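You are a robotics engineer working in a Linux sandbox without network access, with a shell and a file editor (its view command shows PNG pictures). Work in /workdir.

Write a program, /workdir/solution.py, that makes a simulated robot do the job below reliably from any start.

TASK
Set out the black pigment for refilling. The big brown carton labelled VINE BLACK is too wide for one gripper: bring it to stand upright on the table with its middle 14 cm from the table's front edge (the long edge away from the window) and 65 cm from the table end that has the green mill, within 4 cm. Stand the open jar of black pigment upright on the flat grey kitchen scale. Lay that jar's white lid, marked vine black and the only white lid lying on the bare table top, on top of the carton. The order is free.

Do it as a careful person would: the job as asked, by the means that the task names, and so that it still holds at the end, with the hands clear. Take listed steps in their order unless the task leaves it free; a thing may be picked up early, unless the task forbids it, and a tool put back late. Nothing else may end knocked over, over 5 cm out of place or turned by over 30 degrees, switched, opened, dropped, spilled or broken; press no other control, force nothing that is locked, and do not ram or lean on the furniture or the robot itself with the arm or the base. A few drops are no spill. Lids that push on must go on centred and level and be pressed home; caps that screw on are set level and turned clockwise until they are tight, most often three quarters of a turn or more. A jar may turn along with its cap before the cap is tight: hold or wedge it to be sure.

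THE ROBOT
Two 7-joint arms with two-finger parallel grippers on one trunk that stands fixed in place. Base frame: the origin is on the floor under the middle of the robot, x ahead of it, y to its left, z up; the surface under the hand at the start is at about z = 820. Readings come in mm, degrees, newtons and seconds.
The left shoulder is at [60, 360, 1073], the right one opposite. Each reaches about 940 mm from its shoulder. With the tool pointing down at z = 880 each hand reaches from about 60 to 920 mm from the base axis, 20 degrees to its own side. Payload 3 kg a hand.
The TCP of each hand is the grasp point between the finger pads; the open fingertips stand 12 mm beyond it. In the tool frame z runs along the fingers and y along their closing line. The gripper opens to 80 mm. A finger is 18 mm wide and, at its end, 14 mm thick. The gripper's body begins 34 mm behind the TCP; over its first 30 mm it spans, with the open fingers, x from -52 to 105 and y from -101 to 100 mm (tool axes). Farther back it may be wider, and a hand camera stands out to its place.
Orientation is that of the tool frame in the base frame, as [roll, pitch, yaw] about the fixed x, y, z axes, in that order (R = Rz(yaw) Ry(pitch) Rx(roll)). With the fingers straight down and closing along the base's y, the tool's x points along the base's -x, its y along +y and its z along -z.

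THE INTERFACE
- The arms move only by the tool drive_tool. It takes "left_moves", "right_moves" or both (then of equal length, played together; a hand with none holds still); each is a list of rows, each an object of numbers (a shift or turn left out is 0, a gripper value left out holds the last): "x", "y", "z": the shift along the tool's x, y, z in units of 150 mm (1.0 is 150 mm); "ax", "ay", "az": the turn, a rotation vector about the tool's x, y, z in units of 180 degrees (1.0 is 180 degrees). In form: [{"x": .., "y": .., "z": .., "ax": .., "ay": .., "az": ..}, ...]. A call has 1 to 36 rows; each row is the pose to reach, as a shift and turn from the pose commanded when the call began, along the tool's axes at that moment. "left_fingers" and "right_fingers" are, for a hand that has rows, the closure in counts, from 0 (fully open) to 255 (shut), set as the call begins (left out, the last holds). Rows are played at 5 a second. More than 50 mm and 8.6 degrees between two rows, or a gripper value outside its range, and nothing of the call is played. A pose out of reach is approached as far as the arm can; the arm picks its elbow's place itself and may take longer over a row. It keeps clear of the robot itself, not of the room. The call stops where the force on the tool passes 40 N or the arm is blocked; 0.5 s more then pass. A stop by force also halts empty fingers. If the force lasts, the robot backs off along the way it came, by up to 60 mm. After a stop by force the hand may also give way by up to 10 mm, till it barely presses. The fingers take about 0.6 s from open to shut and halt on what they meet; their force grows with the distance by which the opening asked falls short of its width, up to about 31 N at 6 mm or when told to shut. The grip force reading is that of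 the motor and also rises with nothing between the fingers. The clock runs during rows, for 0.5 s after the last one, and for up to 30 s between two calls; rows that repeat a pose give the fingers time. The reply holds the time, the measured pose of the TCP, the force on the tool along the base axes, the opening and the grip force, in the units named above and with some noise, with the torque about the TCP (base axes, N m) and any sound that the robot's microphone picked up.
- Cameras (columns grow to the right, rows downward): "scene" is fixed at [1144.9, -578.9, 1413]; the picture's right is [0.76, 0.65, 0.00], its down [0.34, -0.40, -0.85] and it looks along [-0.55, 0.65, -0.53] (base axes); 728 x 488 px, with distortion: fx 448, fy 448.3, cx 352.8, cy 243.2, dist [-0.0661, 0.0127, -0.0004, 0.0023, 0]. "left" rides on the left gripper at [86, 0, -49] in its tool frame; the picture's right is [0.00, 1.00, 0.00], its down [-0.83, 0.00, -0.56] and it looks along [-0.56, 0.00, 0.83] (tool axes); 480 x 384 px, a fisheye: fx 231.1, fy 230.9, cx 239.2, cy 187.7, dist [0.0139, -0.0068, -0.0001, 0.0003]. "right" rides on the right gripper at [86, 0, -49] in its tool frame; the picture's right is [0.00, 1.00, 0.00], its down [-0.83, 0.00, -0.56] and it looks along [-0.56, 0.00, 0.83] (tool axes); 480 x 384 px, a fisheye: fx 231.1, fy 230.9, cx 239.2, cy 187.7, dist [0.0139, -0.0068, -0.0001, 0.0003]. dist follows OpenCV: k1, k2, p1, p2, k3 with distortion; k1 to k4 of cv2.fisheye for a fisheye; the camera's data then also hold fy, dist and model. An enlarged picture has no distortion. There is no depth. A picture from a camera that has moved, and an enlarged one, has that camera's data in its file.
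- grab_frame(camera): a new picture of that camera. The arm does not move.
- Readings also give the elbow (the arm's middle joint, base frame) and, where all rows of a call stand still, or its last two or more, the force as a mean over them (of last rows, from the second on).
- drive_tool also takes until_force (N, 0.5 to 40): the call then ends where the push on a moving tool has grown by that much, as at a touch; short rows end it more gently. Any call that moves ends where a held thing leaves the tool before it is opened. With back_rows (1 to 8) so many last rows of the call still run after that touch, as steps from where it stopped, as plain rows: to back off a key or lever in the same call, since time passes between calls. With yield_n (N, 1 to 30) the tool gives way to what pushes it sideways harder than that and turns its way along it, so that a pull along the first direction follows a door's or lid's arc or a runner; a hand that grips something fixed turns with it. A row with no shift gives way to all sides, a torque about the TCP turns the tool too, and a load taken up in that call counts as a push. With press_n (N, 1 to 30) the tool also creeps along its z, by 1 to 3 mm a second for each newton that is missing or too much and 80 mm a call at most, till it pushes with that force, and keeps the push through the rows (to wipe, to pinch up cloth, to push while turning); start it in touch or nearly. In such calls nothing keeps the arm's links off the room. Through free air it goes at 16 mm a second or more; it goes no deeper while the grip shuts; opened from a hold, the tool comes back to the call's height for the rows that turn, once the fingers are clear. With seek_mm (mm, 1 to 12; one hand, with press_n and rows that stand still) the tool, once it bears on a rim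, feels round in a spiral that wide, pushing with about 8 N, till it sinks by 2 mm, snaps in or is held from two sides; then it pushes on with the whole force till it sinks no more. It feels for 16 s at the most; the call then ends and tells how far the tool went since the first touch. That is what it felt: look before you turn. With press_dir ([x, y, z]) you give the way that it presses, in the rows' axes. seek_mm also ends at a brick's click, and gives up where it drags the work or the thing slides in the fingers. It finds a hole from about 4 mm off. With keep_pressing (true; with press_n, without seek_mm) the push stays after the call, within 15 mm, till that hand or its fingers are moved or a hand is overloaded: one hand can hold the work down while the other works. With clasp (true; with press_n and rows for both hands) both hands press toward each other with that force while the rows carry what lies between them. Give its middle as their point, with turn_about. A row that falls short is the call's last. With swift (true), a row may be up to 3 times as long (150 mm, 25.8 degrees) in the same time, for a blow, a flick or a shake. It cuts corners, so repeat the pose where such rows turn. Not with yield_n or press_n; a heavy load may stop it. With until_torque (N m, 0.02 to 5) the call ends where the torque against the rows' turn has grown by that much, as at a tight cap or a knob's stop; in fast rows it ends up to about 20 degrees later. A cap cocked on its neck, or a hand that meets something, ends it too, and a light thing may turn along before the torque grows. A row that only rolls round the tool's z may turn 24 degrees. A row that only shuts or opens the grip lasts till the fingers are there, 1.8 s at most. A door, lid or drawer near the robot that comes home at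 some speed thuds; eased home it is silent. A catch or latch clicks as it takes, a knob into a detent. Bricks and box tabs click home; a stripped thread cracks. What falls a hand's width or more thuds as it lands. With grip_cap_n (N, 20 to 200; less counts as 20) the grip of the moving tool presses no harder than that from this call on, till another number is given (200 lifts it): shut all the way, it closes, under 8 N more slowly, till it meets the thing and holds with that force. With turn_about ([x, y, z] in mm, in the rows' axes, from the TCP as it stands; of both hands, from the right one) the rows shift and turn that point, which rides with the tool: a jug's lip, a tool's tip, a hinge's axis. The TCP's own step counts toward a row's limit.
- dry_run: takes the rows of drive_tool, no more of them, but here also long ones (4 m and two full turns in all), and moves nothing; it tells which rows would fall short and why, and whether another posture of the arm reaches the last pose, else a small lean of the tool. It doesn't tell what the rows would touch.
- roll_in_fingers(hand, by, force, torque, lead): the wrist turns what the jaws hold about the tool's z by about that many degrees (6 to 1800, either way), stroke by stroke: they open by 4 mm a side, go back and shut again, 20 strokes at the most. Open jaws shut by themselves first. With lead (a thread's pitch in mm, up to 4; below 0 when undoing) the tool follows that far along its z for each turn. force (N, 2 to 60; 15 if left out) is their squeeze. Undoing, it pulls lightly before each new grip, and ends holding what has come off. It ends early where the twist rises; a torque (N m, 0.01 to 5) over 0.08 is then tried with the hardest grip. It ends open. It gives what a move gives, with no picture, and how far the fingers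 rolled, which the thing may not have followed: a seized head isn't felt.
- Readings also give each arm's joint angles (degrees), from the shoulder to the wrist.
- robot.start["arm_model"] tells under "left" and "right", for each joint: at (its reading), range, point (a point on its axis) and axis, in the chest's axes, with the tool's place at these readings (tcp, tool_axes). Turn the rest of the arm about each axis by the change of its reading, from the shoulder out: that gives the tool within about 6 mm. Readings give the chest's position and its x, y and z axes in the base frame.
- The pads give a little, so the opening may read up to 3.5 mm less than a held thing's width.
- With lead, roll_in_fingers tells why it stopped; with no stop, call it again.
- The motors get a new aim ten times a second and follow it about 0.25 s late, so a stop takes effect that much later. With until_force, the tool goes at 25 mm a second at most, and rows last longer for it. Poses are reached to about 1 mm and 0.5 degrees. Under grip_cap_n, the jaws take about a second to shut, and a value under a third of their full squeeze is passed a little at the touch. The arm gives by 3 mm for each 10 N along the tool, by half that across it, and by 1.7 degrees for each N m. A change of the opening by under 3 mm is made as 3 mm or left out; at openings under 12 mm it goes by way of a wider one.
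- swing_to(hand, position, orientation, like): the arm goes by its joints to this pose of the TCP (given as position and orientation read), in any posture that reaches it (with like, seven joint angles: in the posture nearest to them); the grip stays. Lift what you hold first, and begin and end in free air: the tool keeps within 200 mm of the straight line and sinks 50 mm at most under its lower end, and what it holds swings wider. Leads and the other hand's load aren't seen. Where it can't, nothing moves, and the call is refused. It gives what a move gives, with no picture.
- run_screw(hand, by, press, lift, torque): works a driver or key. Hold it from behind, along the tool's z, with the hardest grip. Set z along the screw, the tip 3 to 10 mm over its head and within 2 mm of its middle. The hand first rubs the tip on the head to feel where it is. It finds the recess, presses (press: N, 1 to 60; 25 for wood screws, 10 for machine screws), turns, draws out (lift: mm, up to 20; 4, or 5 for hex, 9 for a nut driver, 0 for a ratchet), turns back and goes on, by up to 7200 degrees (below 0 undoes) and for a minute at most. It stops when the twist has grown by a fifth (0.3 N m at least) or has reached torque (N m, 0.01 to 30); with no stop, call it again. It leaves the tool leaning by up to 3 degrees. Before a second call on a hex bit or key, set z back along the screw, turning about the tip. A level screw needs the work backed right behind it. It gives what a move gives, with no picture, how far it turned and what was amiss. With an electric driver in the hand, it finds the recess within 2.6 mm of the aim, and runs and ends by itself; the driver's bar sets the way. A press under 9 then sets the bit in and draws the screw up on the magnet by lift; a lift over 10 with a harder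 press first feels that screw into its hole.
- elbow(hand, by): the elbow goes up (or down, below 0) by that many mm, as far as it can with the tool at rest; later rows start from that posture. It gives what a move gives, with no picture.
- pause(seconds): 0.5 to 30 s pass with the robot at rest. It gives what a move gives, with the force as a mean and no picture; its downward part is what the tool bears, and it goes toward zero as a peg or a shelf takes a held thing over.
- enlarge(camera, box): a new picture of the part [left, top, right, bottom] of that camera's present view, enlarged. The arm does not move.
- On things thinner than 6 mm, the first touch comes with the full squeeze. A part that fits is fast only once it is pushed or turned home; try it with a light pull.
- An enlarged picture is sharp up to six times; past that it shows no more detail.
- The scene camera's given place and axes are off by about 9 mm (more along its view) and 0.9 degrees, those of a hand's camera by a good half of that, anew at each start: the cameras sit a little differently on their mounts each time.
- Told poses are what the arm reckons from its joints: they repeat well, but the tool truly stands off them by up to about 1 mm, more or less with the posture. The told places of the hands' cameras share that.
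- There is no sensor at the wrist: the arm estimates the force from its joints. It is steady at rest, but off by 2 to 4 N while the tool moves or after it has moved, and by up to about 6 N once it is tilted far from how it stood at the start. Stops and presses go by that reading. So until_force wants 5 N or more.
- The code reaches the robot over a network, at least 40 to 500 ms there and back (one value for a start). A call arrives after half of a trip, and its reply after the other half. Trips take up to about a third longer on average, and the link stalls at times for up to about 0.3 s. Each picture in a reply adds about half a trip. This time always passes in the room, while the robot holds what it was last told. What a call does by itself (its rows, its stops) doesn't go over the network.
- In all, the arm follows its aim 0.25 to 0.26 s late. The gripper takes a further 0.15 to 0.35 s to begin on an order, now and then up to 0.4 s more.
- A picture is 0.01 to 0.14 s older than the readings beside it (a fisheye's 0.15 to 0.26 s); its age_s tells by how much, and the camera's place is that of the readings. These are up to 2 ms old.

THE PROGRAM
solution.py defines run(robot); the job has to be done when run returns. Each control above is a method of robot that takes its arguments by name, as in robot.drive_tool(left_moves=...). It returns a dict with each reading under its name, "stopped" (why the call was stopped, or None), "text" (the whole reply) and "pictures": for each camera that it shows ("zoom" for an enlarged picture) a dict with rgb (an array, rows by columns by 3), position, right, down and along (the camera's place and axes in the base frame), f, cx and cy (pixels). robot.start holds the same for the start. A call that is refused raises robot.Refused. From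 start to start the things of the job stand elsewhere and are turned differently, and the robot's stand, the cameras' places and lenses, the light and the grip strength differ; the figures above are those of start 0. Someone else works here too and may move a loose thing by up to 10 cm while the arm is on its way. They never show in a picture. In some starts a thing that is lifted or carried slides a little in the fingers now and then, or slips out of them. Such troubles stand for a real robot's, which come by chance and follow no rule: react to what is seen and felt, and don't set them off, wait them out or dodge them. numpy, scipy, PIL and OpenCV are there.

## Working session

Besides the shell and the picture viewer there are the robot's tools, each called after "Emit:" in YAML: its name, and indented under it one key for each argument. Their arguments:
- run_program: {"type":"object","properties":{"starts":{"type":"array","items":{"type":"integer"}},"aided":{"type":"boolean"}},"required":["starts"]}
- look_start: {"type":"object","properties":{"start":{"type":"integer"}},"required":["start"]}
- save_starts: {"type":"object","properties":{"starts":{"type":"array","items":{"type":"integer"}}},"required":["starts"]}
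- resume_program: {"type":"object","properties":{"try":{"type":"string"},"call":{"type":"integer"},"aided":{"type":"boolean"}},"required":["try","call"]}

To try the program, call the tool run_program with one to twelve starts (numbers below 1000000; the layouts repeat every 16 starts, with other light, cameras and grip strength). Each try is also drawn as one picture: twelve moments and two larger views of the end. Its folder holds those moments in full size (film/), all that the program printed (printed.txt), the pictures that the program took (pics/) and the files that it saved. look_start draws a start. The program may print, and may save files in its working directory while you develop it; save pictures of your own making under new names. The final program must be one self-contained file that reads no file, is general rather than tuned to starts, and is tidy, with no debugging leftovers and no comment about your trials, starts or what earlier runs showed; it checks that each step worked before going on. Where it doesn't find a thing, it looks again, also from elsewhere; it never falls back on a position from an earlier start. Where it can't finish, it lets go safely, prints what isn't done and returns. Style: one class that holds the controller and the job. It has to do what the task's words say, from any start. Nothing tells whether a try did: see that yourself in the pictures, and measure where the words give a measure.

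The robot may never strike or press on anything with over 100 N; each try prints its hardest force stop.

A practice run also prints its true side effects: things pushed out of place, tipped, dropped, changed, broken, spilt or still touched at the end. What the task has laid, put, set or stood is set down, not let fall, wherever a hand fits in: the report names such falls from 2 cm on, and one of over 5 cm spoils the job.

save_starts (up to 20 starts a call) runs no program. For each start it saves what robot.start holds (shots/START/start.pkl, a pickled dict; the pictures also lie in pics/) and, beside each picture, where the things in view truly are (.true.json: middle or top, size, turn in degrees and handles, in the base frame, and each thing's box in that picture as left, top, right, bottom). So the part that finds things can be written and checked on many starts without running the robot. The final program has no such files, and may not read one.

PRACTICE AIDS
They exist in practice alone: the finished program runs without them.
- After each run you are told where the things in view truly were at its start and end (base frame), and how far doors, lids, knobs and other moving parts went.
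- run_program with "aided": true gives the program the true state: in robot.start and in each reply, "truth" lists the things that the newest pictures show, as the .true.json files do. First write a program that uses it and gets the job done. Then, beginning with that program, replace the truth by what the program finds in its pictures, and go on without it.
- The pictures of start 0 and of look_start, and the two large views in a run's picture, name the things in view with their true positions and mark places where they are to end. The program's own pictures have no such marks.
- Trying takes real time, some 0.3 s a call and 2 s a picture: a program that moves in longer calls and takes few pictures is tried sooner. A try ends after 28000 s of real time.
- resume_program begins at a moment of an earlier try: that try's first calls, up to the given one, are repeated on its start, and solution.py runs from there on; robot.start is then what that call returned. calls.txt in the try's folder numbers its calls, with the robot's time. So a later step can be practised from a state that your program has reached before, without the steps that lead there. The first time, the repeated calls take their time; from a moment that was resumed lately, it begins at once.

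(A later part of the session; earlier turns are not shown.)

```bash
cd /workdir; cat solution.py | sed -n 1,520p
```

```text
"""Sets out the black pigment: carton to its place, jar onto the scale, lid onto the carton.

Lengths are in mm and angles in degrees, in the base frame unless said otherwise.
"""
from itertools import combinations, product
from types import SimpleNamespace

import cv2
import numpy as np
from scipy import ndimage, sparse
from scipy.optimize import least_squares
from scipy.sparse.csgraph import dijkstra
from scipy.spatial.transform import Rotation

HANDS = ("left", "right")
UP = np.array([0.0, 0.0, 1.0])
TOOL_DOWN = np.diag([-1.0, 1.0, -1.0])
TABLE_Z = 820.0

FROM_FRONT, FROM_END = 140.0, 650.0
CARTON = np.array([130.0, 100.0, 190.0])
SCALE = np.array([220.0, 170.0, 18.0])
DISPLAY_OFFSET, PAN_OFFSET = 89.0, -18.0
JAR_RADIUS, JAR_HEIGHT = 27.5, 47.0
LID_RADIUS, LID_HEIGHT = 28.0, 10.0
CLEAR_SCORE = 0.5

# Areas are given as least x, least y, greatest x, greatest y.
MAP_AREA = (150.0, -1050.0, 1110.0, 750.0)
WORK_AREA = (250.0, -560.0, 1040.0, 720.0)
MAP_STEP = 2.0

FOREARM_RADIUS, LEAST_ELBOW_BEND = 58.0, 36.0
FULL_OPENING = 80.0
MAX_ROWS, ROW_TIME = 36, 0.2

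TRAVEL_HEIGHT, HIGH_REACH, FULL_REACH = 290.0, 700.0, 920.0
LOOK_GAP, CARRY_GAP = 105.0, 15.0
RELAY_COST = 3.0
CLASP_HEIGHT, CLASP_GAP, CLASP_OPENING, CLASP_LIFT, CLASP_FORCE = 135.0, 55.0, 50.0, 20.0, 25.0

# Poses to look from, as (x, y, height over the table, yaw, lean) for the left and for the right hand.
EDGE_LOOKS = (((620, 380, 330, 0, -28), (470, -690, 320, -30, -28)),
              ((740, 300, 300, -175, -20), (540, -700, 320, 50, -15)),
              ((520, 300, 330, 70, -15), (500, -480, 320, 85, -28)))
MORE_EDGE_LOOKS = (((450, 300, 380, 0, -28), (400, -850, 380, 40, -28)),
                   ((450, 100, 380, -90, -20), (450, -760, 360, -40, -25)))
WORK_LOOKS = (((730, 370, 295, -90, -20), (720, -170, 300, 175, -22)),
              ((660, 130, 320, -90, -8), (530, -125, 390, 90, -11)),
              ((740, 450, 300, -175, -22), (560, -90, 340, 20, -18)),
              ((560, 330, 350, 0, -22), (660, -380, 320, 90, -22)),
              ((740, 130, 300, -190, -22), (420, -250, 380, 20, -20)))


# ---------------------------------------------------------------- basics

def altered(record, **changes):
    return SimpleNamespace(**{**vars(record), **changes})


def turn(axis, angle):
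    return Rotation.from_euler(axis, angle, degrees=True).as_matrix()


def tool_axes(yaw, lean):
    """Fingers down, leaning toward the heading yaw; the camera is on the side opposite to that heading."""
    return turn("z", yaw) @ turn("y", -lean) @ TOOL_DOWN


def heading(angle):
    return np.array([np.cos(np.radians(angle)), np.sin(np.radians(angle))])


def bearing(vectors):
    return np.degrees(np.arctan2(vectors[..., 1], vectors[..., 0]))


def wrap(angle, period=360.0):
    return (angle + period / 2) % period - period / 2


def length(vectors):
    return np.sqrt(np.einsum("...i,...i", vectors, vectors))


def at_height(xy, z):
    xy = np.asarray(xy, float)[..., :2]
    return np.concatenate([xy, np.broadcast_to(z, xy.shape[:-1])[..., None]], axis=-1)


def square(centre, half):
    return centre[0] - half, centre[1] - half, centre[0] + half, centre[1] + half


def grid(area, step):
    """The xy of the cells of an area; rows run along x and columns along y."""
    xs, ys = (area[k] + step * np.arange(int(round((area[k + 2] - area[k]) / step)) + 1) for k in (0, 1))
    return np.stack(np.meshgrid(xs, ys, indexing="ij"), axis=-1)


# ---------------------------------------------------------------- hand cameras

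def project(view, points):
    """Pixels of points in a fisheye view."""
    local = (points - view.position) @ view.axes
    radial = np.hypot(local[..., 0], local[..., 1]) + 1e-9
    theta = np.minimum(np.arctan2(radial, local[..., 2]), 1.6)
    bent = theta * np.polyval([*view.dist[::-1], 1.0], theta ** 2)
    return local[..., :2] * (bent / radial)[..., None] * view.focal + view.centre


def camera_rays(view, pixels):
    """Directions of pixels in the camera's own axes."""
    flat = (np.asarray(pixels, float) - view.centre) / view.focal
    bent = length(flat) + 1e-9
    theta = bent
    for _ in range(5):
        theta = bent / np.polyval([*view.dist[::-1], 1.0], theta ** 2)
    return at_height(flat * (np.sin(theta) / bent)[..., None], np.cos(theta))


def hit_level(origin, rays, z):
    """The xy at which rays come down to the height z."""
    reach = (z - origin[..., 2]) / np.minimum(rays[..., 2], -1e-3)
    return origin[..., :2] + rays[..., :2] * reach[..., None]


def mount_camera(view, error):
    """Sets a view's pose from the told one and the mount's error (shift and turn in the camera's axes)."""
    view.position = view.told_position + view.told_axes @ error[:3]
    view.axes = view.told_axes @ Rotation.from_rotvec(error[3:], degrees=True).as_matrix()


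def covered(view, corners):
    """A copy of a view in which the pixels of a body, given by its corners, are no longer free."""
    outline = cv2.convexHull(project(view, corners).astype(np.int32))
    return altered(view, free=cv2.fillConvexPoly(view.free.copy(), outline, 0))


def make_view(hand, picture, tcp, axes, opening, error):
    """A hand camera's picture with its pose and a mask of the pixels that the gripper leaves free."""
    view = SimpleNamespace(
        hand=hand, rgb=np.asarray(picture["rgb"], np.float32), dist=np.array(picture["dist"][:4], float),
        focal=np.array([picture["f"], picture["fy"]]), centre=np.array([picture["cx"], picture["cy"]]),
        told_position=np.array(picture["position"], float),
        told_axes=np.column_stack([picture["right"], picture["down"], picture["along"]]))
    mount_camera(view, error)
    rays = camera_rays(view, np.indices(view.rgb.shape[:2])[::-1].transpose(1, 2, 0))
    in_tool = rays @ view.axes.T @ axes
    free = (rays[..., 2] > np.cos(np.radians(59))) & (in_tool[..., 2] > -0.36 * in_tool[..., 0])
    view.free = free.astype(np.uint8)
    for side, (thickness, near, far) in product((-1, 1), ((19, -8, 16), (32, -40, 0))):
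        corners = np.array(list(product((-13, 13), side * (opening / 2 + np.array([-4, thickness])), (near, far))))
        view = covered(view, tcp + corners @ axes.T)
    return view


def seen_past(block, views):
    """The views without what an upright block, if there is one, hides in them."""
    if not block:
        return views
    corners = np.array(list(product((-0.5, 0, 0.5), (-0.5, 0, 0.5), (0.3, 1)))) * block.size
    return [covered(view, at_height(block.xy, block.floor) + corners @ turn("z", block.yaw).T) for view in views]


def sample(view, points, image=None):
    """What a view, or an image made from it, shows at points, and at which of them it shows anything."""
    image = view.rgb if image is None else np.asarray(image, np.float32)
    shape, count = points.shape[:-1], points.size // 3
    pixels = np.resize(project(view, points).astype(np.float32), (count // 256 + 1, 256, 2))
    values = cv2.remap(image, pixels, None, cv2.INTER_LINEAR).reshape((-1,) + image.shape[2:])[:count]
    seen = cv2.remap(view.free, pixels, None, cv2.INTER_NEAREST).ravel()[:count] > 0
    return values.reshape(shape + image.shape[2:]), seen.reshape(shape)


def steepness(view, points):
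    """Cosine of the angle between the vertical and the line of sight to each point."""
    sight = view.position - points
    return sight[..., 2] / length(sight)


def blur(image, sigma):
    return cv2.GaussianBlur(np.asarray(image, np.float32), (0, 0), sigma)


# ---------------------------------------------------------------- the table

def table_grain(view, z):
    """A view's fine texture laid out on the map at the height z, and where it can be trusted."""
    points = at_height(grid(MAP_AREA, MAP_STEP), z)
    shade, seen = sample(view, points, np.log(blur(view.rgb.mean(axis=2), 0.6) + 12))
    seen = ndimage.binary_erosion(seen & (steepness(view, points) > 0.55), iterations=3)
    return (blur(shade, 0.8) - blur(shade, 2.2)) * seen, seen


def match_grain(first, second, patch=9, search=11, stride=16):
    """Pairs of places at which two laid-out views show the same bit of table."""
    reach = patch + search
    usable = ndimage.minimum_filter(first[1], 2 * patch + 1, mode="constant")
    usable &= ndimage.minimum_filter(second[1], 2 * reach + 1, mode="constant")
    pairs = []
    for i, j in np.argwhere(usable[::stride, ::stride]) * stride:
        score = cv2.matchTemplate(second[0][i - reach:i + reach + 1, j - reach:j + reach + 1],
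                                  first[0][i - patch:i + patch + 1, j - patch:j + patch + 1], cv2.TM_CCOEFF_NORMED)
        a, b = np.unravel_index(score.argmax(), score.shape)
        if score[a, b] < 0.7 or not (0 < a < 2 * search and 0 < b < 2 * search):
            continue
        fine = [(lo - hi) / (2 * (lo - 2 * mid + hi) - 1e-9) for lo, mid, hi in
                (score[a - 1:a + 2, b], score[a, b - 1:b + 2])]
        pairs.append([[i, j], [i + a - search + fine[0], j + b - search + fine[1]]])
    return np.reshape(pairs, (-1, 2, 2)) * MAP_STEP + MAP_AREA[:2]


def calibrate(views, z):
    """The mount errors of both hand cameras and the table's height that make the views agree on the table."""
    grains = [table_grain(view, z) for view in views]
    links = []
    for a, b in combinations(range(len(views)), 2):
        pairs = match_grain(grains[a], grains[b])
        if len(pairs):
            links.append([(views[k], camera_rays(views[k], project(views[k], at_height(pairs[:, side], z))))
                          for side, k in enumerate((a, b))])
    spread = np.array([4.0, 4.0, 4.0, 0.5, 0.5, 0.5] * 2 + [3.0])

    def misfit(unknown):
        for view in views:
            mount_camera(view, unknown[:6] if view.hand == "left" else unknown[6:12])
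        gaps = [np.subtract(*(hit_level(view.position, rays @ view.axes.T, TABLE_Z + unknown[12])
                              for view, rays in link)).ravel() for link in links]
        return np.concatenate(gaps + [unknown / spread])

    best = least_squares(misfit, np.zeros(13), loss="soft_l1", x_scale=spread).x
    best = least_squares(misfit, best, loss="cauchy", f_scale=0.8, x_scale=spread).x
    misfit(best)
    return {"left": best[:6], "right": best[6:12]}, TABLE_Z + best[12]


def table_agreement(views, z):
    """For each cell of the map, how well the views agree: high on bare table, 0 off it, NaN where unseen."""
    grains = [table_grain(view, z) for view in views]
    total, count = np.zeros((2,) + grains[0][0].shape)
    for a, b in combinations(range(len(views)), 2):
        if length(views[a].position - views[b].position) > 70:
            (first, first_seen), (second, second_seen) = grains[a], grains[b]
            total += 2 * first * second / (first ** 2 + second ** 2 + 2e-4)
            count += first_seen & second_seen
    return np.where(count > 0, total / np.maximum(count, 1), np.nan)


def find_edge(places, agreement, angles, band=40):
    """The table edge whose inward normal is one of the angles, as (angle, offset), or None if none is clear."""
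    on_table = agreement - 0.22
    best = None
    for angle in angles:
        depth = places @ heading(angle)
        beyond = np.cumsum(np.bincount(np.round(depth - depth.min()).astype(int), on_table))
        if best is None or beyond.min() < best[0]:
            best = (beyond.min(), angle, depth.min() + beyond.argmin() + 0.5)
    _, angle, offset = best
    depth = places @ heading(angle) - offset
    outside, inside = agreement[(depth < 0) & (depth > -band)], agreement[(depth > 0) & (depth < band)]
    if min(len(outside), len(inside)) < 1000 or inside.mean() - outside.mean() < 0.2:
        return None
    return angle, offset


def find_table_corner(views, z):
    """The front corner at the mill's end, which is to the robot's right, and the way in from the front edge."""
    agreement = table_agreement(views, z)
    seen = np.isfinite(agreement)
    places, agreement = grid(MAP_AREA, MAP_STEP)[seen], agreement[seen]
    front = find_edge(places, agreement, np.arange(-15, 15.1, 0.25))
    if front is None:
        return None
    strip = np.abs(places @ heading(front[0]) - front[1] - 160) < 150
    end = find_edge(places[strip], agreement[strip], [front[0] + 90])
    if end is None:
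        return None
    return SimpleNamespace(xy=front[1] * heading(front[0]) + end[1] * heading(end[0]), yaw=front[0])


# ---------------------------------------------------------------- the things

def log_colours(view):
    """Log colours of a view, relative to its middling brightness and to the tint of its grey and white parts."""
    colours = np.log(blur(view.rgb, 0.7) + 10)
    lit = colours[::3, ::3][view.rgb[::3, ::3].min(axis=2) > 25]
    warmth = lit[:, 0] - lit[:, 2]
    low, high = np.percentile(warmth, (5, 25))
    tint = lit[(warmth >= low) & (warmth <= high)].mean(axis=0)
    return colours - (tint - tint.mean()) - np.median(colours[view.free > 0])


def ramp(values, low, high):
    return np.clip((values - low) / (high - low), 0, 1)


def roughness(view):
    shade = np.log(view.rgb.mean(axis=2) + 10)
    return np.sqrt(blur((blur(shade, 0.9) - blur(shade, 1.8)) ** 2, 1.5))


def peaks(score, places, least, apart):
    """The local maxima of a score above a limit, best first, as (xy, score)."""
    found = []
    cells = np.argwhere((score > least) & (score == ndimage.maximum_filter(score, 5)))
    for cell in sorted(map(tuple, cells), key=lambda cell: -score[cell]):
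        if all(length(places[cell] - xy) > apart for xy, _ in found):
            found.append((places[cell], float(score[cell])))
    return found


def mouth_contrast(views, places, floor, mouth=21.0, inner=25.5, fill=22.0):
    """How much each place looks like an open jar standing at the height floor, and the colour in it.

    The pigment shows where the mouth and the pigment's surface overlap, and the glass round it is lighter.
    """
    spokes = heading(np.arange(0, 360, 22.5)).T
    contrast = np.zeros(places.shape[:-1] + (len(spokes),))
    colour, total = np.zeros(places.shape[:-1] + (3,)), np.zeros(places.shape[:-1])
    rim = floor + JAR_HEIGHT
    for view in views:
        weight = ramp(steepness(view, at_height(places, rim)), 0.5, 1.0) ** 2 * sample(view, at_height(places, rim))[1]
        near = weight > 0.01
        if not near.any():
            continue
        shrink = (view.position[2] - rim) / (view.position[2] - floor - fill)
        shift = (view.position[:2] - places[near]) * (1 - shrink)
        offset = length(shift)[:, None] + 1e-6
        middle = shift / offset * (mouth + np.maximum(-mouth, offset - inner * shrink)) / 2
        border = np.inf
        for centre, radius in ((-middle, mouth), (shift - middle, inner * shrink)):
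            along = centre @ spokes.T
            half_chord = np.sqrt(np.maximum(radius ** 2 - length(centre)[:, None] ** 2 + along ** 2, 0))
            border = np.minimum(border, along + half_chord)
        colours = log_colours(view)
        (core, _), (inside, _), (outside, seen) = (
            sample(view, at_height((places[near] + middle)[:, None] + reach[..., None] * spokes, rim), colours)
            for reach in (border / 2, border - 2.5, border + 2.3 + offset / 12))
        weight = weight[near] * seen.all(axis=1)
        contrast[near] += weight[:, None] * (outside.min(axis=2) - inside.min(axis=2))
        colour[near] += weight[:, None] * core.mean(axis=1)
        total[near] += weight
    total = total[..., None] + 1e-6
    return contrast / total, colour / total


def find_jars(views, area, floor):
    """The open jars that stand at the height floor; the lower a jar's tone, the blacker its pigment."""
    def rate(places):
        contrast, colour = mouth_contrast(views, places, floor)
        return np.sort(contrast, axis=-1)[..., 1:8].mean(axis=-1), contrast.mean(axis=-1), colour

    places = grid(area, 2.5)
    rough = peaks(rate(places)[0], places, 0.06, 1.75 * JAR_RADIUS)[:70]
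    if not rough:
        return []
    places = np.array([grid(square(xy, 3), 0.5).reshape(-1, 2) for xy, _ in rough])
    jars = []
    for nearby, all_round, overall, colour in zip(places, *rate(places)):
        best = overall.argmax()
        pale = colour[best].max() > 0.55
        if all_round[best] > (0.08 if pale else 0.25):
            jars.append(SimpleNamespace(xy=nearby[best], floor=floor, radius=JAR_RADIUS, height=JAR_HEIGHT,
                                        score=all_round[best], tone=colour[best].max() + np.ptp(colour[best])))
    return jars


def blackest(jars):
    black = [jar for jar in jars if jar.tone < -0.55 and jar.score > CLEAR_SCORE]
    return max(black, key=lambda jar: jar.score - jar.tone, default=None)


def find_shaken_jars(views, area, floor, ring=22.5):
    """Light rims with something black within: the jar of black pigment after a jolt has heaped its pigment up."""
    spokes = heading(np.arange(0, 360, 15)).T
    within = grid(square((0, 0), 12), 6).reshape(-1, 2)
    places = grid(area, 1.5)
    marks, total = np.zeros(places.shape), np.zeros(places.shape[:-1])
    for view in views:
        colours = log_colours(view)
        (inside, _), (rim, _), (outside, seen), (core, _) = (
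            sample(view, at_height(places[:, :, None] + offsets, floor + JAR_HEIGHT), colours)
            for offsets in ((ring - 4) * spokes, ring * spokes, (ring + 5) * spokes, within))
        ridge = np.sort((rim - (inside + outside) / 2)[..., 2], axis=-1)[..., 2:18].mean(axis=-1)
        tone = np.sort(core.max(axis=-1) + np.ptp(core, axis=-1), axis=-1)[..., :5].mean(axis=-1)
        weight = ramp(steepness(view, at_height(places, floor + JAR_HEIGHT)), 0.5, 1.0) ** 2 * seen.all(axis=-1)
        marks, total = marks + weight[..., None] * np.dstack([ridge, tone]), total + weight
    ridge, tone = np.moveaxis(marks / (total[..., None] + 0.02), -1, 0)
    return [SimpleNamespace(xy=xy, floor=floor, radius=JAR_RADIUS, height=JAR_HEIGHT, score=score)
            for xy, score in peaks(ridge, places, 0.07, JAR_RADIUS) if tone[(places == xy).all(axis=-1)] < -0.3]


def find_lids(views, area, floor):
    """The white discs of the lid's size that lie at the height floor with nothing white round them."""
    spokes = heading(np.arange(0, 360, 22.5)).T
    top = floor + LID_HEIGHT

    def rate(places):
        marks, total = np.zeros(places.shape[:-1] + (3,)), np.zeros(places.shape[:-1])
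        for view in views:
            middles = at_height(places, top)
            weight = ramp(steepness(view, middles), 0.35, 1.0) ** 2 * sample(view, middles)[1]
            near = weight > 0.01
            if not near.any():
                continue
            wall = (view.position[:2] - places[near]) * LID_HEIGHT / (view.position[2] - floor)
            outline = LID_RADIUS + np.maximum(wall @ spokes.T, 0)
            whiteness = log_colours(view).min(axis=2)
            (inside, _), (outside, seen), (around, _) = (
                sample(view, at_height(places[near][:, None] + reach[..., None] * spokes, top), whiteness)
                for reach in (np.full_like(outline, LID_RADIUS - 2.5), outline + 3, outline + 16))
            weight = weight[near] * seen.all(axis=1)
            rim = np.sort(inside - outside, axis=1)
            apart = np.median(inside, axis=1) - np.sort(around, axis=1)[:, -5:].mean(axis=1)
            marks[near] += weight[:, None] * np.column_stack([rim[:, 1:8].mean(axis=1), rim.mean(axis=1), apart])
            total[near] += weight
        return marks / (total[..., None] + 1e-6)

    places = grid(area, 3.0)
    lids = []
    for xy, _ in peaks(rate(places)[..., 0], places, 0.15, LID_RADIUS)[:8]:
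        nearby = grid(square(xy, 4), 0.5).reshape(-1, 2)
        marks = rate(nearby)
        best = marks[:, 1] > 0.97 * marks[:, 1].max()
        rim, _, apart = marks[best].mean(axis=0)
        lids.append(SimpleNamespace(xy=nearby[best].mean(axis=0), floor=floor, radius=LID_RADIUS, height=LID_HEIGHT,
                                    score=min(rim, apart)))
    return lids


def clearest(things, least):
    return max((thing for thing in things if thing.score > least), key=lambda thing: thing.score, default=None)


def outline_steps(view, image, poses, size, floor, spread):
    """How an image falls off across the outline of an upright block, for poses (x, y, yaw), and where that shows."""
    signs = np.array([s for s in product((-1, 0, 1), repeat=3) if np.count_nonzero(s) == 2])
    runs = 1 - np.abs(signs)
    local = (signs[:, None] + np.linspace(-0.8, 0.8, 9)[:, None] * runs[:, None]) * size / 2
    axes, middles = turn("z", poses[:, 2:]), at_height(poses, floor + size[2] / 2)
    eye = np.einsum("kij,ki->kj", axes, view.position - middles)
    on_outline = (eye[:, None] * signs > size / 2).sum(axis=2) == 1
    offsets = np.einsum("kij,epj->kepi", axes, local)
    sight = middles[:, None, None] + offsets - view.position
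    outward = np.cross(np.einsum("kij,ej->kei", axes, runs)[:, :, None], sight)
    reach = spread * np.hypot(length(sight), 250) / view.focal[0]
    outward *= (np.sign((outward * offsets).sum(axis=-1)) * reach / (length(outward) + 1e-9))[..., None]
    (inside, seen_in), (outside, seen_out) = (sample(view, view.position + sight + side * outward, image)
                                              for side in (-1, 1))
    seen = seen_in & seen_out & on_outline[..., None]
    return (inside - outside).reshape(len(poses), -1), seen.reshape(len(poses), -1)


def guess_blocks(views, area, size, floor, likeness, last_seen, step=4.0):
    """Poses (x, y, yaw) for an upright block of a known size: its last one, then where the views look most like it."""
    places = grid(area, step)
    tops = at_height(places, floor + size[2])
    votes, count = np.zeros((2,) + places.shape[:2])
    for view in views:
        image = likeness(view)
        (top, seen), (foot, foot_seen) = sample(view, tops, image), sample(view, at_height(places, floor), image)
        weight = seen * ramp(steepness(view, tops), 0.15, 0.6)
        votes, count = votes + weight * top * (1 - 0.3 * foot_seen * (1 - foot)), count + weight
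    votes = ((votes / (count + 0.2)) ** 2).astype(np.float32)
    cells = grid(square((0, 0), step * np.ceil(length(size[:2]) / 2 / step + 8)), step)
    guesses, poses = [], [np.array([*last_seen.xy, last_seen.yaw])] if last_seen else []
    for yaw in range(0, 180, 5):
        beyond = (np.abs(cells @ turn("z", yaw)[:2, :2]) - size[:2] / 2).max(axis=2)
        top, margin = beyond < 0, (beyond > 0) & (beyond < 20)
        fit = cv2.filter2D(votes, -1, top / top.sum() - 0.6 * margin / margin.sum(), borderType=cv2.BORDER_CONSTANT)
        guesses += [(score, np.array([*xy, yaw])) for xy, score in peaks(fit, places, max(0.1, fit.max() / 2), 60)[:3]]
    for _, pose in sorted(guesses, key=lambda guess: -guess[0]):
        if all(length((pose - other)[:2]) > 40 or abs(wrap(pose[2] - other[2], 180)) > 25 for other in poses):
            poses.append(pose)
    return poses


def fit_block(views, guesses, size, floor, tint):
    """The block whose outline fits the views best from one of the guessed poses, or None.

    Its score is the share of the outline at which the tint (weights of the log colours) does fall off.
    """
    images = [log_colours(view) @ tint for view in views]
    nudges = np.array(list(product((0, -1, 1), repeat=3))) * [1, 1, 0.7]
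    blocks = []
    for pose in guesses:
        for spread, stride in ((7, 4), (3, 2), (1.8, 0.7)):
            for _ in range(8):
                steps, seen = (np.hstack(part) for part in zip(*(
                    outline_steps(view, image, pose + stride * nudges, size, floor, spread)
                    for view, image in zip(views, images))))
                best = ((np.tanh(steps / 0.5) * seen).sum(axis=1) / (seen.sum(axis=1) + 5)).argmax()
                pose = pose + stride * nudges[best]
                if best == 0:
                    break
        score = (seen[best] & (steps[best] > 0.1)).sum() / (seen[best].sum() + 5)
        blocks.append(SimpleNamespace(xy=pose[:2], yaw=wrap(pose[2], 180), size=size, floor=floor, score=score))
    return clearest(blocks, 0.65)


def find_carton(views, area, floor, last_seen):
    """The carton, smooth and brown."""
    def likeness(view):
        return ramp(log_colours(view) @ [1, 0, -1], 0.3, 0.45) * ramp(-roughness(view), -0.03, -0.015)

    guesses = guess_blocks(views, area, CARTON, floor, likeness, last_seen)
    return fit_block(views, guesses[:8], CARTON, floor, [1.0, 0.25, -1.0])


def find_scale(views, area, floor, last_seen):
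    """The scale, smooth and grey; the middle of its pan lies away from the end with the greenish display."""
    def likeness(view):
        return ramp(-np.ptp(log_colours(view), axis=2), -0.25, -0.15) * ramp(-roughness(view), -0.022, -0.01)

    plate = np.array([*SCALE[:2], 2.0])
    under = floor + SCALE[2] - plate[2]
    guesses = guess_blocks(views, area, plate, under, likeness, last_seen)
    scale = fit_block(views, guesses[:6], plate, under, [-2.0, 0.0, 3.0])
    if scale:
```

```bash
cd /workdir; cat solution.py | sed -n 520,930p
```

```text
    if scale:
        ends = at_height([grid(square(scale.xy + side * DISPLAY_OFFSET * heading(scale.yaw), 18), 3)
                          for side in (1, -1)], floor + SCALE[2])
        greens, seen = (np.array(part) for part in zip(*(sample(view, ends, log_colours(view) @ [-1, 2, -1])
                                                         for view in views)))
        first, second = (greens * seen).sum(axis=(0, 2, 3)) / (seen.sum(axis=(0, 2, 3)) + 1)
        scale.pan = scale.xy + np.sign(first - second) * PAN_OFFSET * heading(scale.yaw)
        scale.size, scale.floor = SCALE, floor
    return scale


# ---------------------------------------------------------------- the arms

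def make_arm(start, hand):
    """An arm's model in the base frame, with joint limits that also keep the elbow from straightening."""
    model = start["arm_model"][hand]
    chest, chest_axes = np.array(start["chest position"]), np.array(start["chest axes"])
    low, high = np.array(model["range"], float).T
    low[3] = LEAST_ELBOW_BEND
    points = chest + model["point"] @ chest_axes
    return SimpleNamespace(at=np.array(model["at"]), low=low, high=high, side=1 if hand == "left" else -1,
                           points=points, axes=model["axis"] @ chest_axes, shoulder=points[0, :2],
                           tcp=chest + model["tcp"] @ chest_axes,
                           tool=Rotation.from_matrix((model["tool_axes"] @ chest_axes).T).as_matrix())


def posture_of(arm, joints):
    """For rows of joint angles: a point on each joint's axis, that axis, and the tool's pose."""
    turned, shift = np.tile(np.eye(3), (len(joints), 1, 1)), np.zeros((len(joints), 3))
    points, axes = [], []
    for point, axis, angles in zip(arm.points, arm.axes, (joints - arm.at).T):
        points.append(turned @ point + shift)
        axes.append(turned @ axis)
        turned = turned @ Rotation.from_rotvec(angles[:, None] * axis, degrees=True).as_matrix()
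        shift = points[-1] - turned @ point
    return SimpleNamespace(joints=joints, points=np.stack(points, axis=1), axes=np.stack(axes, axis=1),
                           tcp=turned @ arm.tcp + shift, tool=turned @ arm.tool)


def reach_for(arm, joints, tcp, axes, lever=300.0):
    """The postures that reach rows of poses with the least change of the joints, and the joints' room to spare.

    That room is below 0 where the pose cannot be reached so.
    """
    joints, errors = joints.copy(), np.full(len(joints), np.inf)
    rows = np.arange(len(joints))
    for _ in range(25):
        posture = posture_of(arm, joints[rows])
        spin = Rotation.from_matrix(axes[rows] @ posture.tool.transpose(0, 2, 1)).as_rotvec()
        miss = np.hstack([(tcp[rows] - posture.tcp) / lever, spin])
        effect = np.dstack([np.cross(posture.axes, posture.tcp[:, None] - posture.points) / lever, posture.axes])
        stride = miss * np.minimum(1, 0.2 / (length(miss) + 1e-9))[:, None]
        change = effect @ np.linalg.solve(effect.transpose(0, 2, 1) @ effect + 0.004 * np.eye(6), stride[..., None])
        joints[rows] += np.degrees(change[..., 0])
        joints[:, 3] = np.maximum(joints[:, 3], arm.low[3])
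        before, errors[rows] = errors[rows], length(miss) * lever
        rows = rows[(errors[rows] > 0.5) & (errors[rows] < before - 0.05)]
        if not len(rows):
            break
    posture = posture_of(arm, joints)
    posture.spare = np.where(errors < 1, np.minimum(joints - arm.low, arm.high - joints).min(axis=1), -1.0)
    return posture


def plain_joints(arm, tcp, axes):
    """Joint angles for rows of poses, with the elbow up."""
    toward, middle = tcp - arm.points[0], (arm.low[6] + arm.high[6]) / 2
    joints = np.tile([0.0, 20.0, 0.0, 90.0, 0.0, 70.0, middle], (len(tcp), 1))
    joints[:, 0] = -arm.side * bearing(toward)
    rough = posture_of(arm, joints)
    rest = Rotation.from_matrix(axes @ rough.tool.transpose(0, 2, 1)).as_quat()
    joints[:, 6] += 2 * np.degrees(np.arctan2((rest[:, :3] * rough.axes[:, 6]).sum(axis=1), rest[:, 3]))
    joints = reach_for(arm, joints, tcp, axes).joints
    joints[:, 6] = middle + wrap(joints[:, 6] - middle)
    return joints


def on_tool(posture, balls):
    """Balls (x, y, z, radius) given in the tool's axes, in the base frame for each posture."""
    balls = np.broadcast_to(balls, (len(posture.tcp),) + np.shape(balls)[-2:])
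    return np.dstack([posture.tcp[:, None] + balls[..., :3] @ posture.tool.transpose(0, 2, 1), balls[..., 3]])


def finger_balls(posture, openings):
    section = ((0, 12), (14, 12), (0, -4), (14, -4), (20, -9), (26, -15), (26, -34))
    shut = np.array([[(x, side * y, z, 0) for x, (y, z) in product((-9, 0, 9), section)] for side in (-1, 1)])
    spread = np.repeat([(0, -0.5, 0, 0), (0, 0.5, 0, 0)], shut.shape[1], axis=0)
    return on_tool(posture, shut.reshape(-1, 4) + np.multiply.outer(openings, spread))


def arm_balls(arm, posture):
    """Balls that stand for the gripper's body, the wrist and the forearm, which bulges toward the other arm."""
    body = [*product((-30, 0, 30), np.linspace(-101, 101, 9), (-34, -80, -125), [0]),
            *product((-52, 65, 85, 105), (-22, 0, 22), (-34, -80), [0]), (0, 0, -140, 80), (0, 0, -207, 60)]
    wrist, back, inward = posture.points[:, 5], arm.side * posture.axes[:, 4], -arm.side * posture.axes[:, 5]
    forearm = [np.column_stack([wrist + along * back + aside * inward, np.full(len(wrist), FOREARM_RADIUS)])
               for along, aside in product(range(0, 281, 40), (0, 40, 80))]
    return np.hstack([on_tool(posture, body), np.stack(forearm, axis=1)])


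# ---------------------------------------------------------------- room to move

def corner_gap(first, second):
    """The distance from a right-angled corner, given how far a point lies beyond each of its sides."""
    return np.hypot(np.maximum(first, 0), np.maximum(second, 0)) + np.minimum(np.maximum(first, second), 0)


def side_gap(thing, xy):
    """How far places are from a block's or a round thing's sides; below 0 within them."""
    if hasattr(thing, "radius"):
        return length(xy - thing.xy) - thing.radius
    beyond = np.abs((xy - thing.xy) @ turn("z", thing.yaw)[:2, :2]) - thing.size[:2] / 2
    return corner_gap(beyond[..., 0], beyond[..., 1])


def top_of(thing):
    return thing.floor + (thing.height if hasattr(thing, "radius") else thing.size[2])


def clearance(balls, things):
    """The least gap between each row of balls (x, y, z, radius) and things."""
    least = np.full(balls.shape[:-2], np.inf)
    for thing in things:
        gaps = corner_gap(side_gap(thing, balls[..., :2]), balls[..., 2] - top_of(thing)) - balls[..., 3]
        least = np.minimum(least, gaps.min(axis=-1))
    return least


def tightness(room, least, ease):
    """A cost that grows as room shrinks and is infinite below the least room."""
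    return np.where(room < least, np.inf, 20 * np.exp(-np.maximum(room, least) / ease))


def places_along(corners, apart):
    """The corners of a way with enough places put in between that none are farther apart than given."""
    legs = [np.linspace(first, second, int(length(second - first) / apart) + 2)[1:]
            for first, second in zip(corners, corners[1:])]
    return np.vstack([corners[0], *legs])


def plan_route(start, goal, room, step=6.0):
    """Corners of a way over the table that keeps off things; room tells the free gap at rows of places."""
    low = start - step * np.round((start - np.minimum(start, goal) + 200) / step)
    places = grid((*low, *(np.maximum(start, goal) + 200)), step)
    cells = np.arange(places[..., 0].size).reshape(places.shape[:2])
    places, inner = places.reshape(-1, 2), cells[2:-2, 2:-2].ravel()
    tolls = 1 + 200 * np.exp(-np.maximum(room(places), -30) / 6)

    def cost(first, second):
        points = places_along([first, second], 2)
        between = ((points[1:] + points[:-1]) / 2 - low) / step
        return ndimage.map_coordinates(tolls[cells], between.T, order=1).mean() * length(second - first)

    ends = np.concatenate([inner + i * cells.shape[1] + j for i, j in
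                           ((0, 1), (1, -2), (1, -1), (1, 0), (1, 1), (1, 2), (2, -1), (2, 1))])
    starts = np.resize(inner, ends.shape)
    costs = length(places[ends] - places[starts]) * (tolls[ends] + tolls[starts]) / 2
    first, cell = (length(places - xy).argmin() for xy in (start, goal))
    _, before = dijkstra(sparse.csr_matrix((costs, (starts, ends)), (len(places),) * 2), directed=False,
                         indices=first, return_predecessors=True)
    way = [np.asarray(goal, float)]
    while cell != first and before[cell] != first:
        cell = before[cell]
        way.append(places[cell])
    way = [np.asarray(start, float)] + way[::-1]
    spent = np.cumsum([0] + [cost(a, b) for a, b in zip(way, way[1:])])
    corners = [0]
    while corners[-1] < len(way) - 1:
        here = corners[-1]
        corners.append(next(k for k in range(len(way) - 1, here, -1)
                            if cost(way[here], way[k]) <= 1.05 * (spent[k] - spent[here]) + 25))
    return [way[k] for k in corners]


# ---------------------------------------------------------------- the robot and its job

class PigmentJob:
    """Looks over the table, does the first part of the job that is still open, and looks again, until all is done.

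    A step that goes amiss raises RuntimeError; the hands then let go and the next look decides how to go on.
    """

    def __init__(self, robot):
        self.robot = robot
        self.readings = robot.start
        self.arm = {hand: make_arm(robot.start, hand) for hand in HANDS}
        self.mount_error = {hand: np.zeros(6) for hand in HANDS}
        self.table_z = TABLE_Z
        self.corner = self.carton = self.scale = self.jar = self.lid = None
        self.other_jars = []
        self.tried_grasps, self.tried_clasps = [], []
        self.jar_left_at, self.made_room = None, False

    # ------------------------------------------------------------ moving

    def pose(self, hand):
        return np.array(self.readings[f"{hand}_position"], float), turn("xyz", self.readings[f"{hand}_orientation"])

    def opening(self, hand):
        return self.readings[f"{hand}_width"]

    def rows(self, paths):
        """The rows of drive_tool for a list of poses for each hand."""
        moves = {}
        for hand, path in paths.items():
            tcp, axes = self.pose(hand)
            steps = [[*((there - tcp) @ axes / 150), *(Rotation.from_matrix(axes.T @ turned).as_rotvec() / np.pi)]
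                     for there, turned in path]
            moves[f"{hand}_moves"] = [dict(zip(("x", "y", "z", "ax", "ay", "az"), map(float, step))) for step in steps]
        return moves

    def drive(self, paths, **options):
        """Plays lists of poses and tells why they were stopped, if they were."""
        for first in range(0, max(map(len, paths.values())), MAX_ROWS):
            part = {hand: path[first:first + MAX_ROWS] for hand, path in paths.items()}
            self.readings = self.robot.drive_tool(**self.rows(part), **options)
            if self.readings["stopped"]:
                return self.readings["stopped"]
            if any(length(self.pose(hand)[0] - path[-1][0]) > 25 for hand, path in part.items()):
                return "a hand fell short of its pose"
        return None

    def in_reach(self, paths):
        return "every row is in reach" in self.robot.dry_run(**self.rows(paths))["text"]

    @staticmethod
    def paced(ways, speed, spin=33.0, eased=True):
        """Poses, one for each row, along ways given as functions of 0 to 1; speeds are per second."""
        needed = 1.0
        for way in ways.values():
            marks = [way(share) for share in np.linspace(0, 1, 13)]
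            for (tcp, axes), (there, turned) in zip(marks, marks[1:]):
                angle = np.degrees(Rotation.from_matrix(axes.T @ turned).magnitude())
                needed = max(needed, 12 * max(length(there - tcp) / speed, angle / spin) / ROW_TIME)
        pace = np.ones(int(np.ceil(needed)))
        if eased:
            pace = np.convolve(pace, np.ones(5))
        shares = [*(np.cumsum(pace) / pace.sum()), 1.0]
        return {hand: [way(share) for share in shares] for hand, way in ways.items()}

    def straight_way(self, hand, there, turned=None):
        tcp, axes = self.pose(hand)
        spin = np.zeros(3) if turned is None else Rotation.from_matrix(turned @ axes.T).as_rotvec()
        return lambda share: (tcp + share * (there - tcp), Rotation.from_rotvec(share * spin).as_matrix() @ axes)

    def glide(self, goals, speed, **options):
        """Drives hands straight to poses (a place, and the axes if they change); tells why they were stopped."""
        ways = {hand: self.straight_way(hand, *goal) for hand, goal in goals.items()}
        return self.drive(self.paced(ways, speed), **options)

    def move(self, goals, speed, **options):
        """Takes hands to poses through what ought to be free air; one light touch may be the force reading's noise."""
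        for _ in range(2):
            stopped = self.glide(goals, speed, **options)
            if all(length(self.pose(hand)[0] - goal[0]) < 6 for hand, goal in goals.items()) and not stopped:
                return
            if stopped and "as was asked" not in stopped:
                break
        raise RuntimeError(stopped or "a hand fell short of its pose")

    def rise(self, hands):
        level = self.table_z + TRAVEL_HEIGHT
        low = {hand: (at_height(self.pose(hand)[0], level),) for hand in hands if self.pose(hand)[0][2] < level - 20}
        if low:
            self.glide(low, 150)
        if any(self.pose(hand)[0][2] < level - 50 for hand in hands):
            raise RuntimeError("a hand could not rise")

    def postures(self, hand, paths):
        """An arm's postures along equally long lists of poses: one posture for each step, with a row for each list."""
        arm, postures = self.arm[hand], []
        for poses in zip(*paths):
            tcp, axes = (np.array(part) for part in zip(*poses))
            joints = postures[-1].joints if postures else plain_joints(arm, tcp, axes)
            postures.append(reach_for(arm, joints, tcp, axes))
        return postures

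    def swing(self, hand, pose):
        """Takes an empty hand to a pose that lies above everything in its way, into the posture that plans count on."""
        self.rise([hand])
        self.readings = self.robot.swing_to(
            hand=hand, position=pose[0].tolist(), like=self.postures(hand, [[pose]])[0].joints[0].tolist(),
            orientation=Rotation.from_matrix(pose[1]).as_euler("xyz", degrees=True).tolist())
        if self.readings["stopped"]:
            raise RuntimeError(self.readings["stopped"])

    def make_way_for(self, hand):
        """Draws the other hand back to its own side, its camera toward the work."""
        other = HANDS[1 - HANDS.index(hand)]
        side = self.arm[other].side
        aside = np.array([480.0, side * 440.0, self.table_z + 360])
        if length(self.pose(other)[0] - aside) > 20:
            self.swing(other, (aside, tool_axes(-side * 90, 10)))

    def swing_both(self, poses):
        self.rise(HANDS)
        try:
            self.swing("left", poses["left"])
        except self.robot.Refused:
            self.make_way_for("left")
            self.swing("left", poses["left"])
        self.swing("right", poses["right"])

    def set_fingers(self, hands, opening):
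        closure = {f"{hand}_fingers": int(round(255 * (1 - opening / FULL_OPENING))) for hand in hands}
        self.drive({hand: [self.pose(hand)] * 6 for hand in hands}, **closure)

    def touch_down(self, hand, lowest):
        """Lowers a hand till it meets the same resistance twice, and tells whether it did above the height lowest."""
        touched = np.inf
        for _ in range(6):
            way = self.straight_way(hand, at_height(self.pose(hand)[0], lowest))
            stopped = self.drive(self.paced({hand: way}, 9, eased=False), until_force=6)
            if not stopped or "as was asked" not in stopped:
                return False
            if touched - self.pose(hand)[0][2] < 1.0:
                return True
            touched = self.pose(hand)[0][2]
        return False

    # ------------------------------------------------------------ looking

    def view_of(self, hand, picture):
        return make_view(hand, picture, *self.pose(hand), self.opening(hand), self.mount_error[hand])

    def look(self, hands=HANDS):
        self.readings = self.robot.pause(seconds=0.5)
        return [self.view_of(hand, self.robot.grab_frame(camera=hand)["pictures"][hand]) for hand in hands]

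    def look_from(self, poses):
        try:
            self.swing_both({hand: (np.array([x, y, self.table_z + height]), tool_axes(yaw, lean))
                             for hand, (x, y, height, yaw, lean) in zip(HANDS, poses)})
        except (RuntimeError, self.robot.Refused) as trouble:
            print(f"Looking from where the hands got to: {trouble}")
        return self.look()

    def survey(self):
        """Calibrates the hand cameras on the table top and finds the table's edges."""
        views = [self.view_of(hand, self.robot.start["pictures"][hand]) for hand in HANDS]
        for looks in (EDGE_LOOKS + WORK_LOOKS[:2], MORE_EDGE_LOOKS):
            for poses in looks:
                views += self.look_from(poses)
            for _ in range(2):
                self.mount_error, self.table_z = calibrate(views, self.table_z)
            self.corner = find_table_corner(views, self.table_z)
            if self.corner:
                break
        return views

    def support_at(self, xy):
        """The carton or the scale if it is at that place, else None for the table."""
        return next((block for block in (self.carton, self.scale) if block and side_gap(block, xy) < 0), None)

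    def floor_at(self, xy):
        support = self.support_at(xy)
        return top_of(support) if support else self.table_z

    def find_resting(self, finder, views, area, blocks):
        """What a finder sees on the table and on top of blocks."""
        past = seen_past(self.carton, views)
        things = [thing for thing in finder(past, area, self.table_z) if self.support_at(thing.xy) is None]
        for block in filter(None, blocks):
            on_top = finder(views if block is self.carton else past, square(block.xy, length(block.size[:2]) / 2),
                            top_of(block))
            things += [thing for thing in on_top if self.support_at(thing.xy) is block]
        return things

    def on_table(self, area):
        """An area without the part of it that lies before the table, where the floor has the carton's colour."""
        if not self.corner:
            return area
        front = self.corner.xy[0] - np.tan(np.radians(self.corner.yaw)) * (np.array(area[1::2]) - self.corner.xy[1])
        return (max(area[0], front.min()), *area[1:])

    def take_stock(self, views):
        """Finds the things of the job in views and tells whether all were seen clearly."""
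        area = self.on_table(WORK_AREA)
        self.carton = find_carton(views, area, self.table_z, self.carton)
        self.scale = find_scale(views, area, self.table_z, self.scale)
        jars = self.find_resting(find_jars, views, area, [self.scale])
        self.jar = blackest(jars)
        if not self.jar and self.jar_left_at is not None:
            rims = self.find_resting(find_shaken_jars, views, square(self.jar_left_at, 100), [self.scale])
            self.jar = clearest([rim for rim in rims if not any(10 < length(rim.xy - jar.xy) < 50 for jar in jars)], 0)
        self.other_jars = [jar for jar in jars if not self.jar or side_gap(self.jar, jar.xy) > 12]
        lids = self.find_resting(find_lids, views, area, [self.scale, self.carton])
        # White stands out less on the carton and on the scale than on the dark table.
        self.lid = clearest([altered(lid, score=lid.score + 0.2 * (lid.floor > self.table_z)) for lid in lids], 0.4)
        return all(thing and thing.score > CLEAR_SCORE for thing in (self.carton, self.scale, self.jar, self.lid))

    def look_round(self):
        """Looks over the work from two places, and from more while something is missing."""
        views = self.look_from(WORK_LOOKS[0])
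        for poses in WORK_LOOKS[1:]:
            views += self.look_from(poses)
            if self.take_stock(views):
                return

    def find_again(self, block):
        """The carton or the scale as the hands see it from where they are, near its last place, or None."""
        finder = find_carton if block is self.carton else find_scale
        return finder(self.look(), self.on_table(square(block.xy, 240)), self.table_z, block)

    def obstacles(self, but):
        things = [self.carton, self.scale, self.jar, self.lid, *self.other_jars]
        return [thing for thing in things if thing and thing is not but]

    def is_tall(self, thing):
        return top_of(thing) > self.table_z + 100
```

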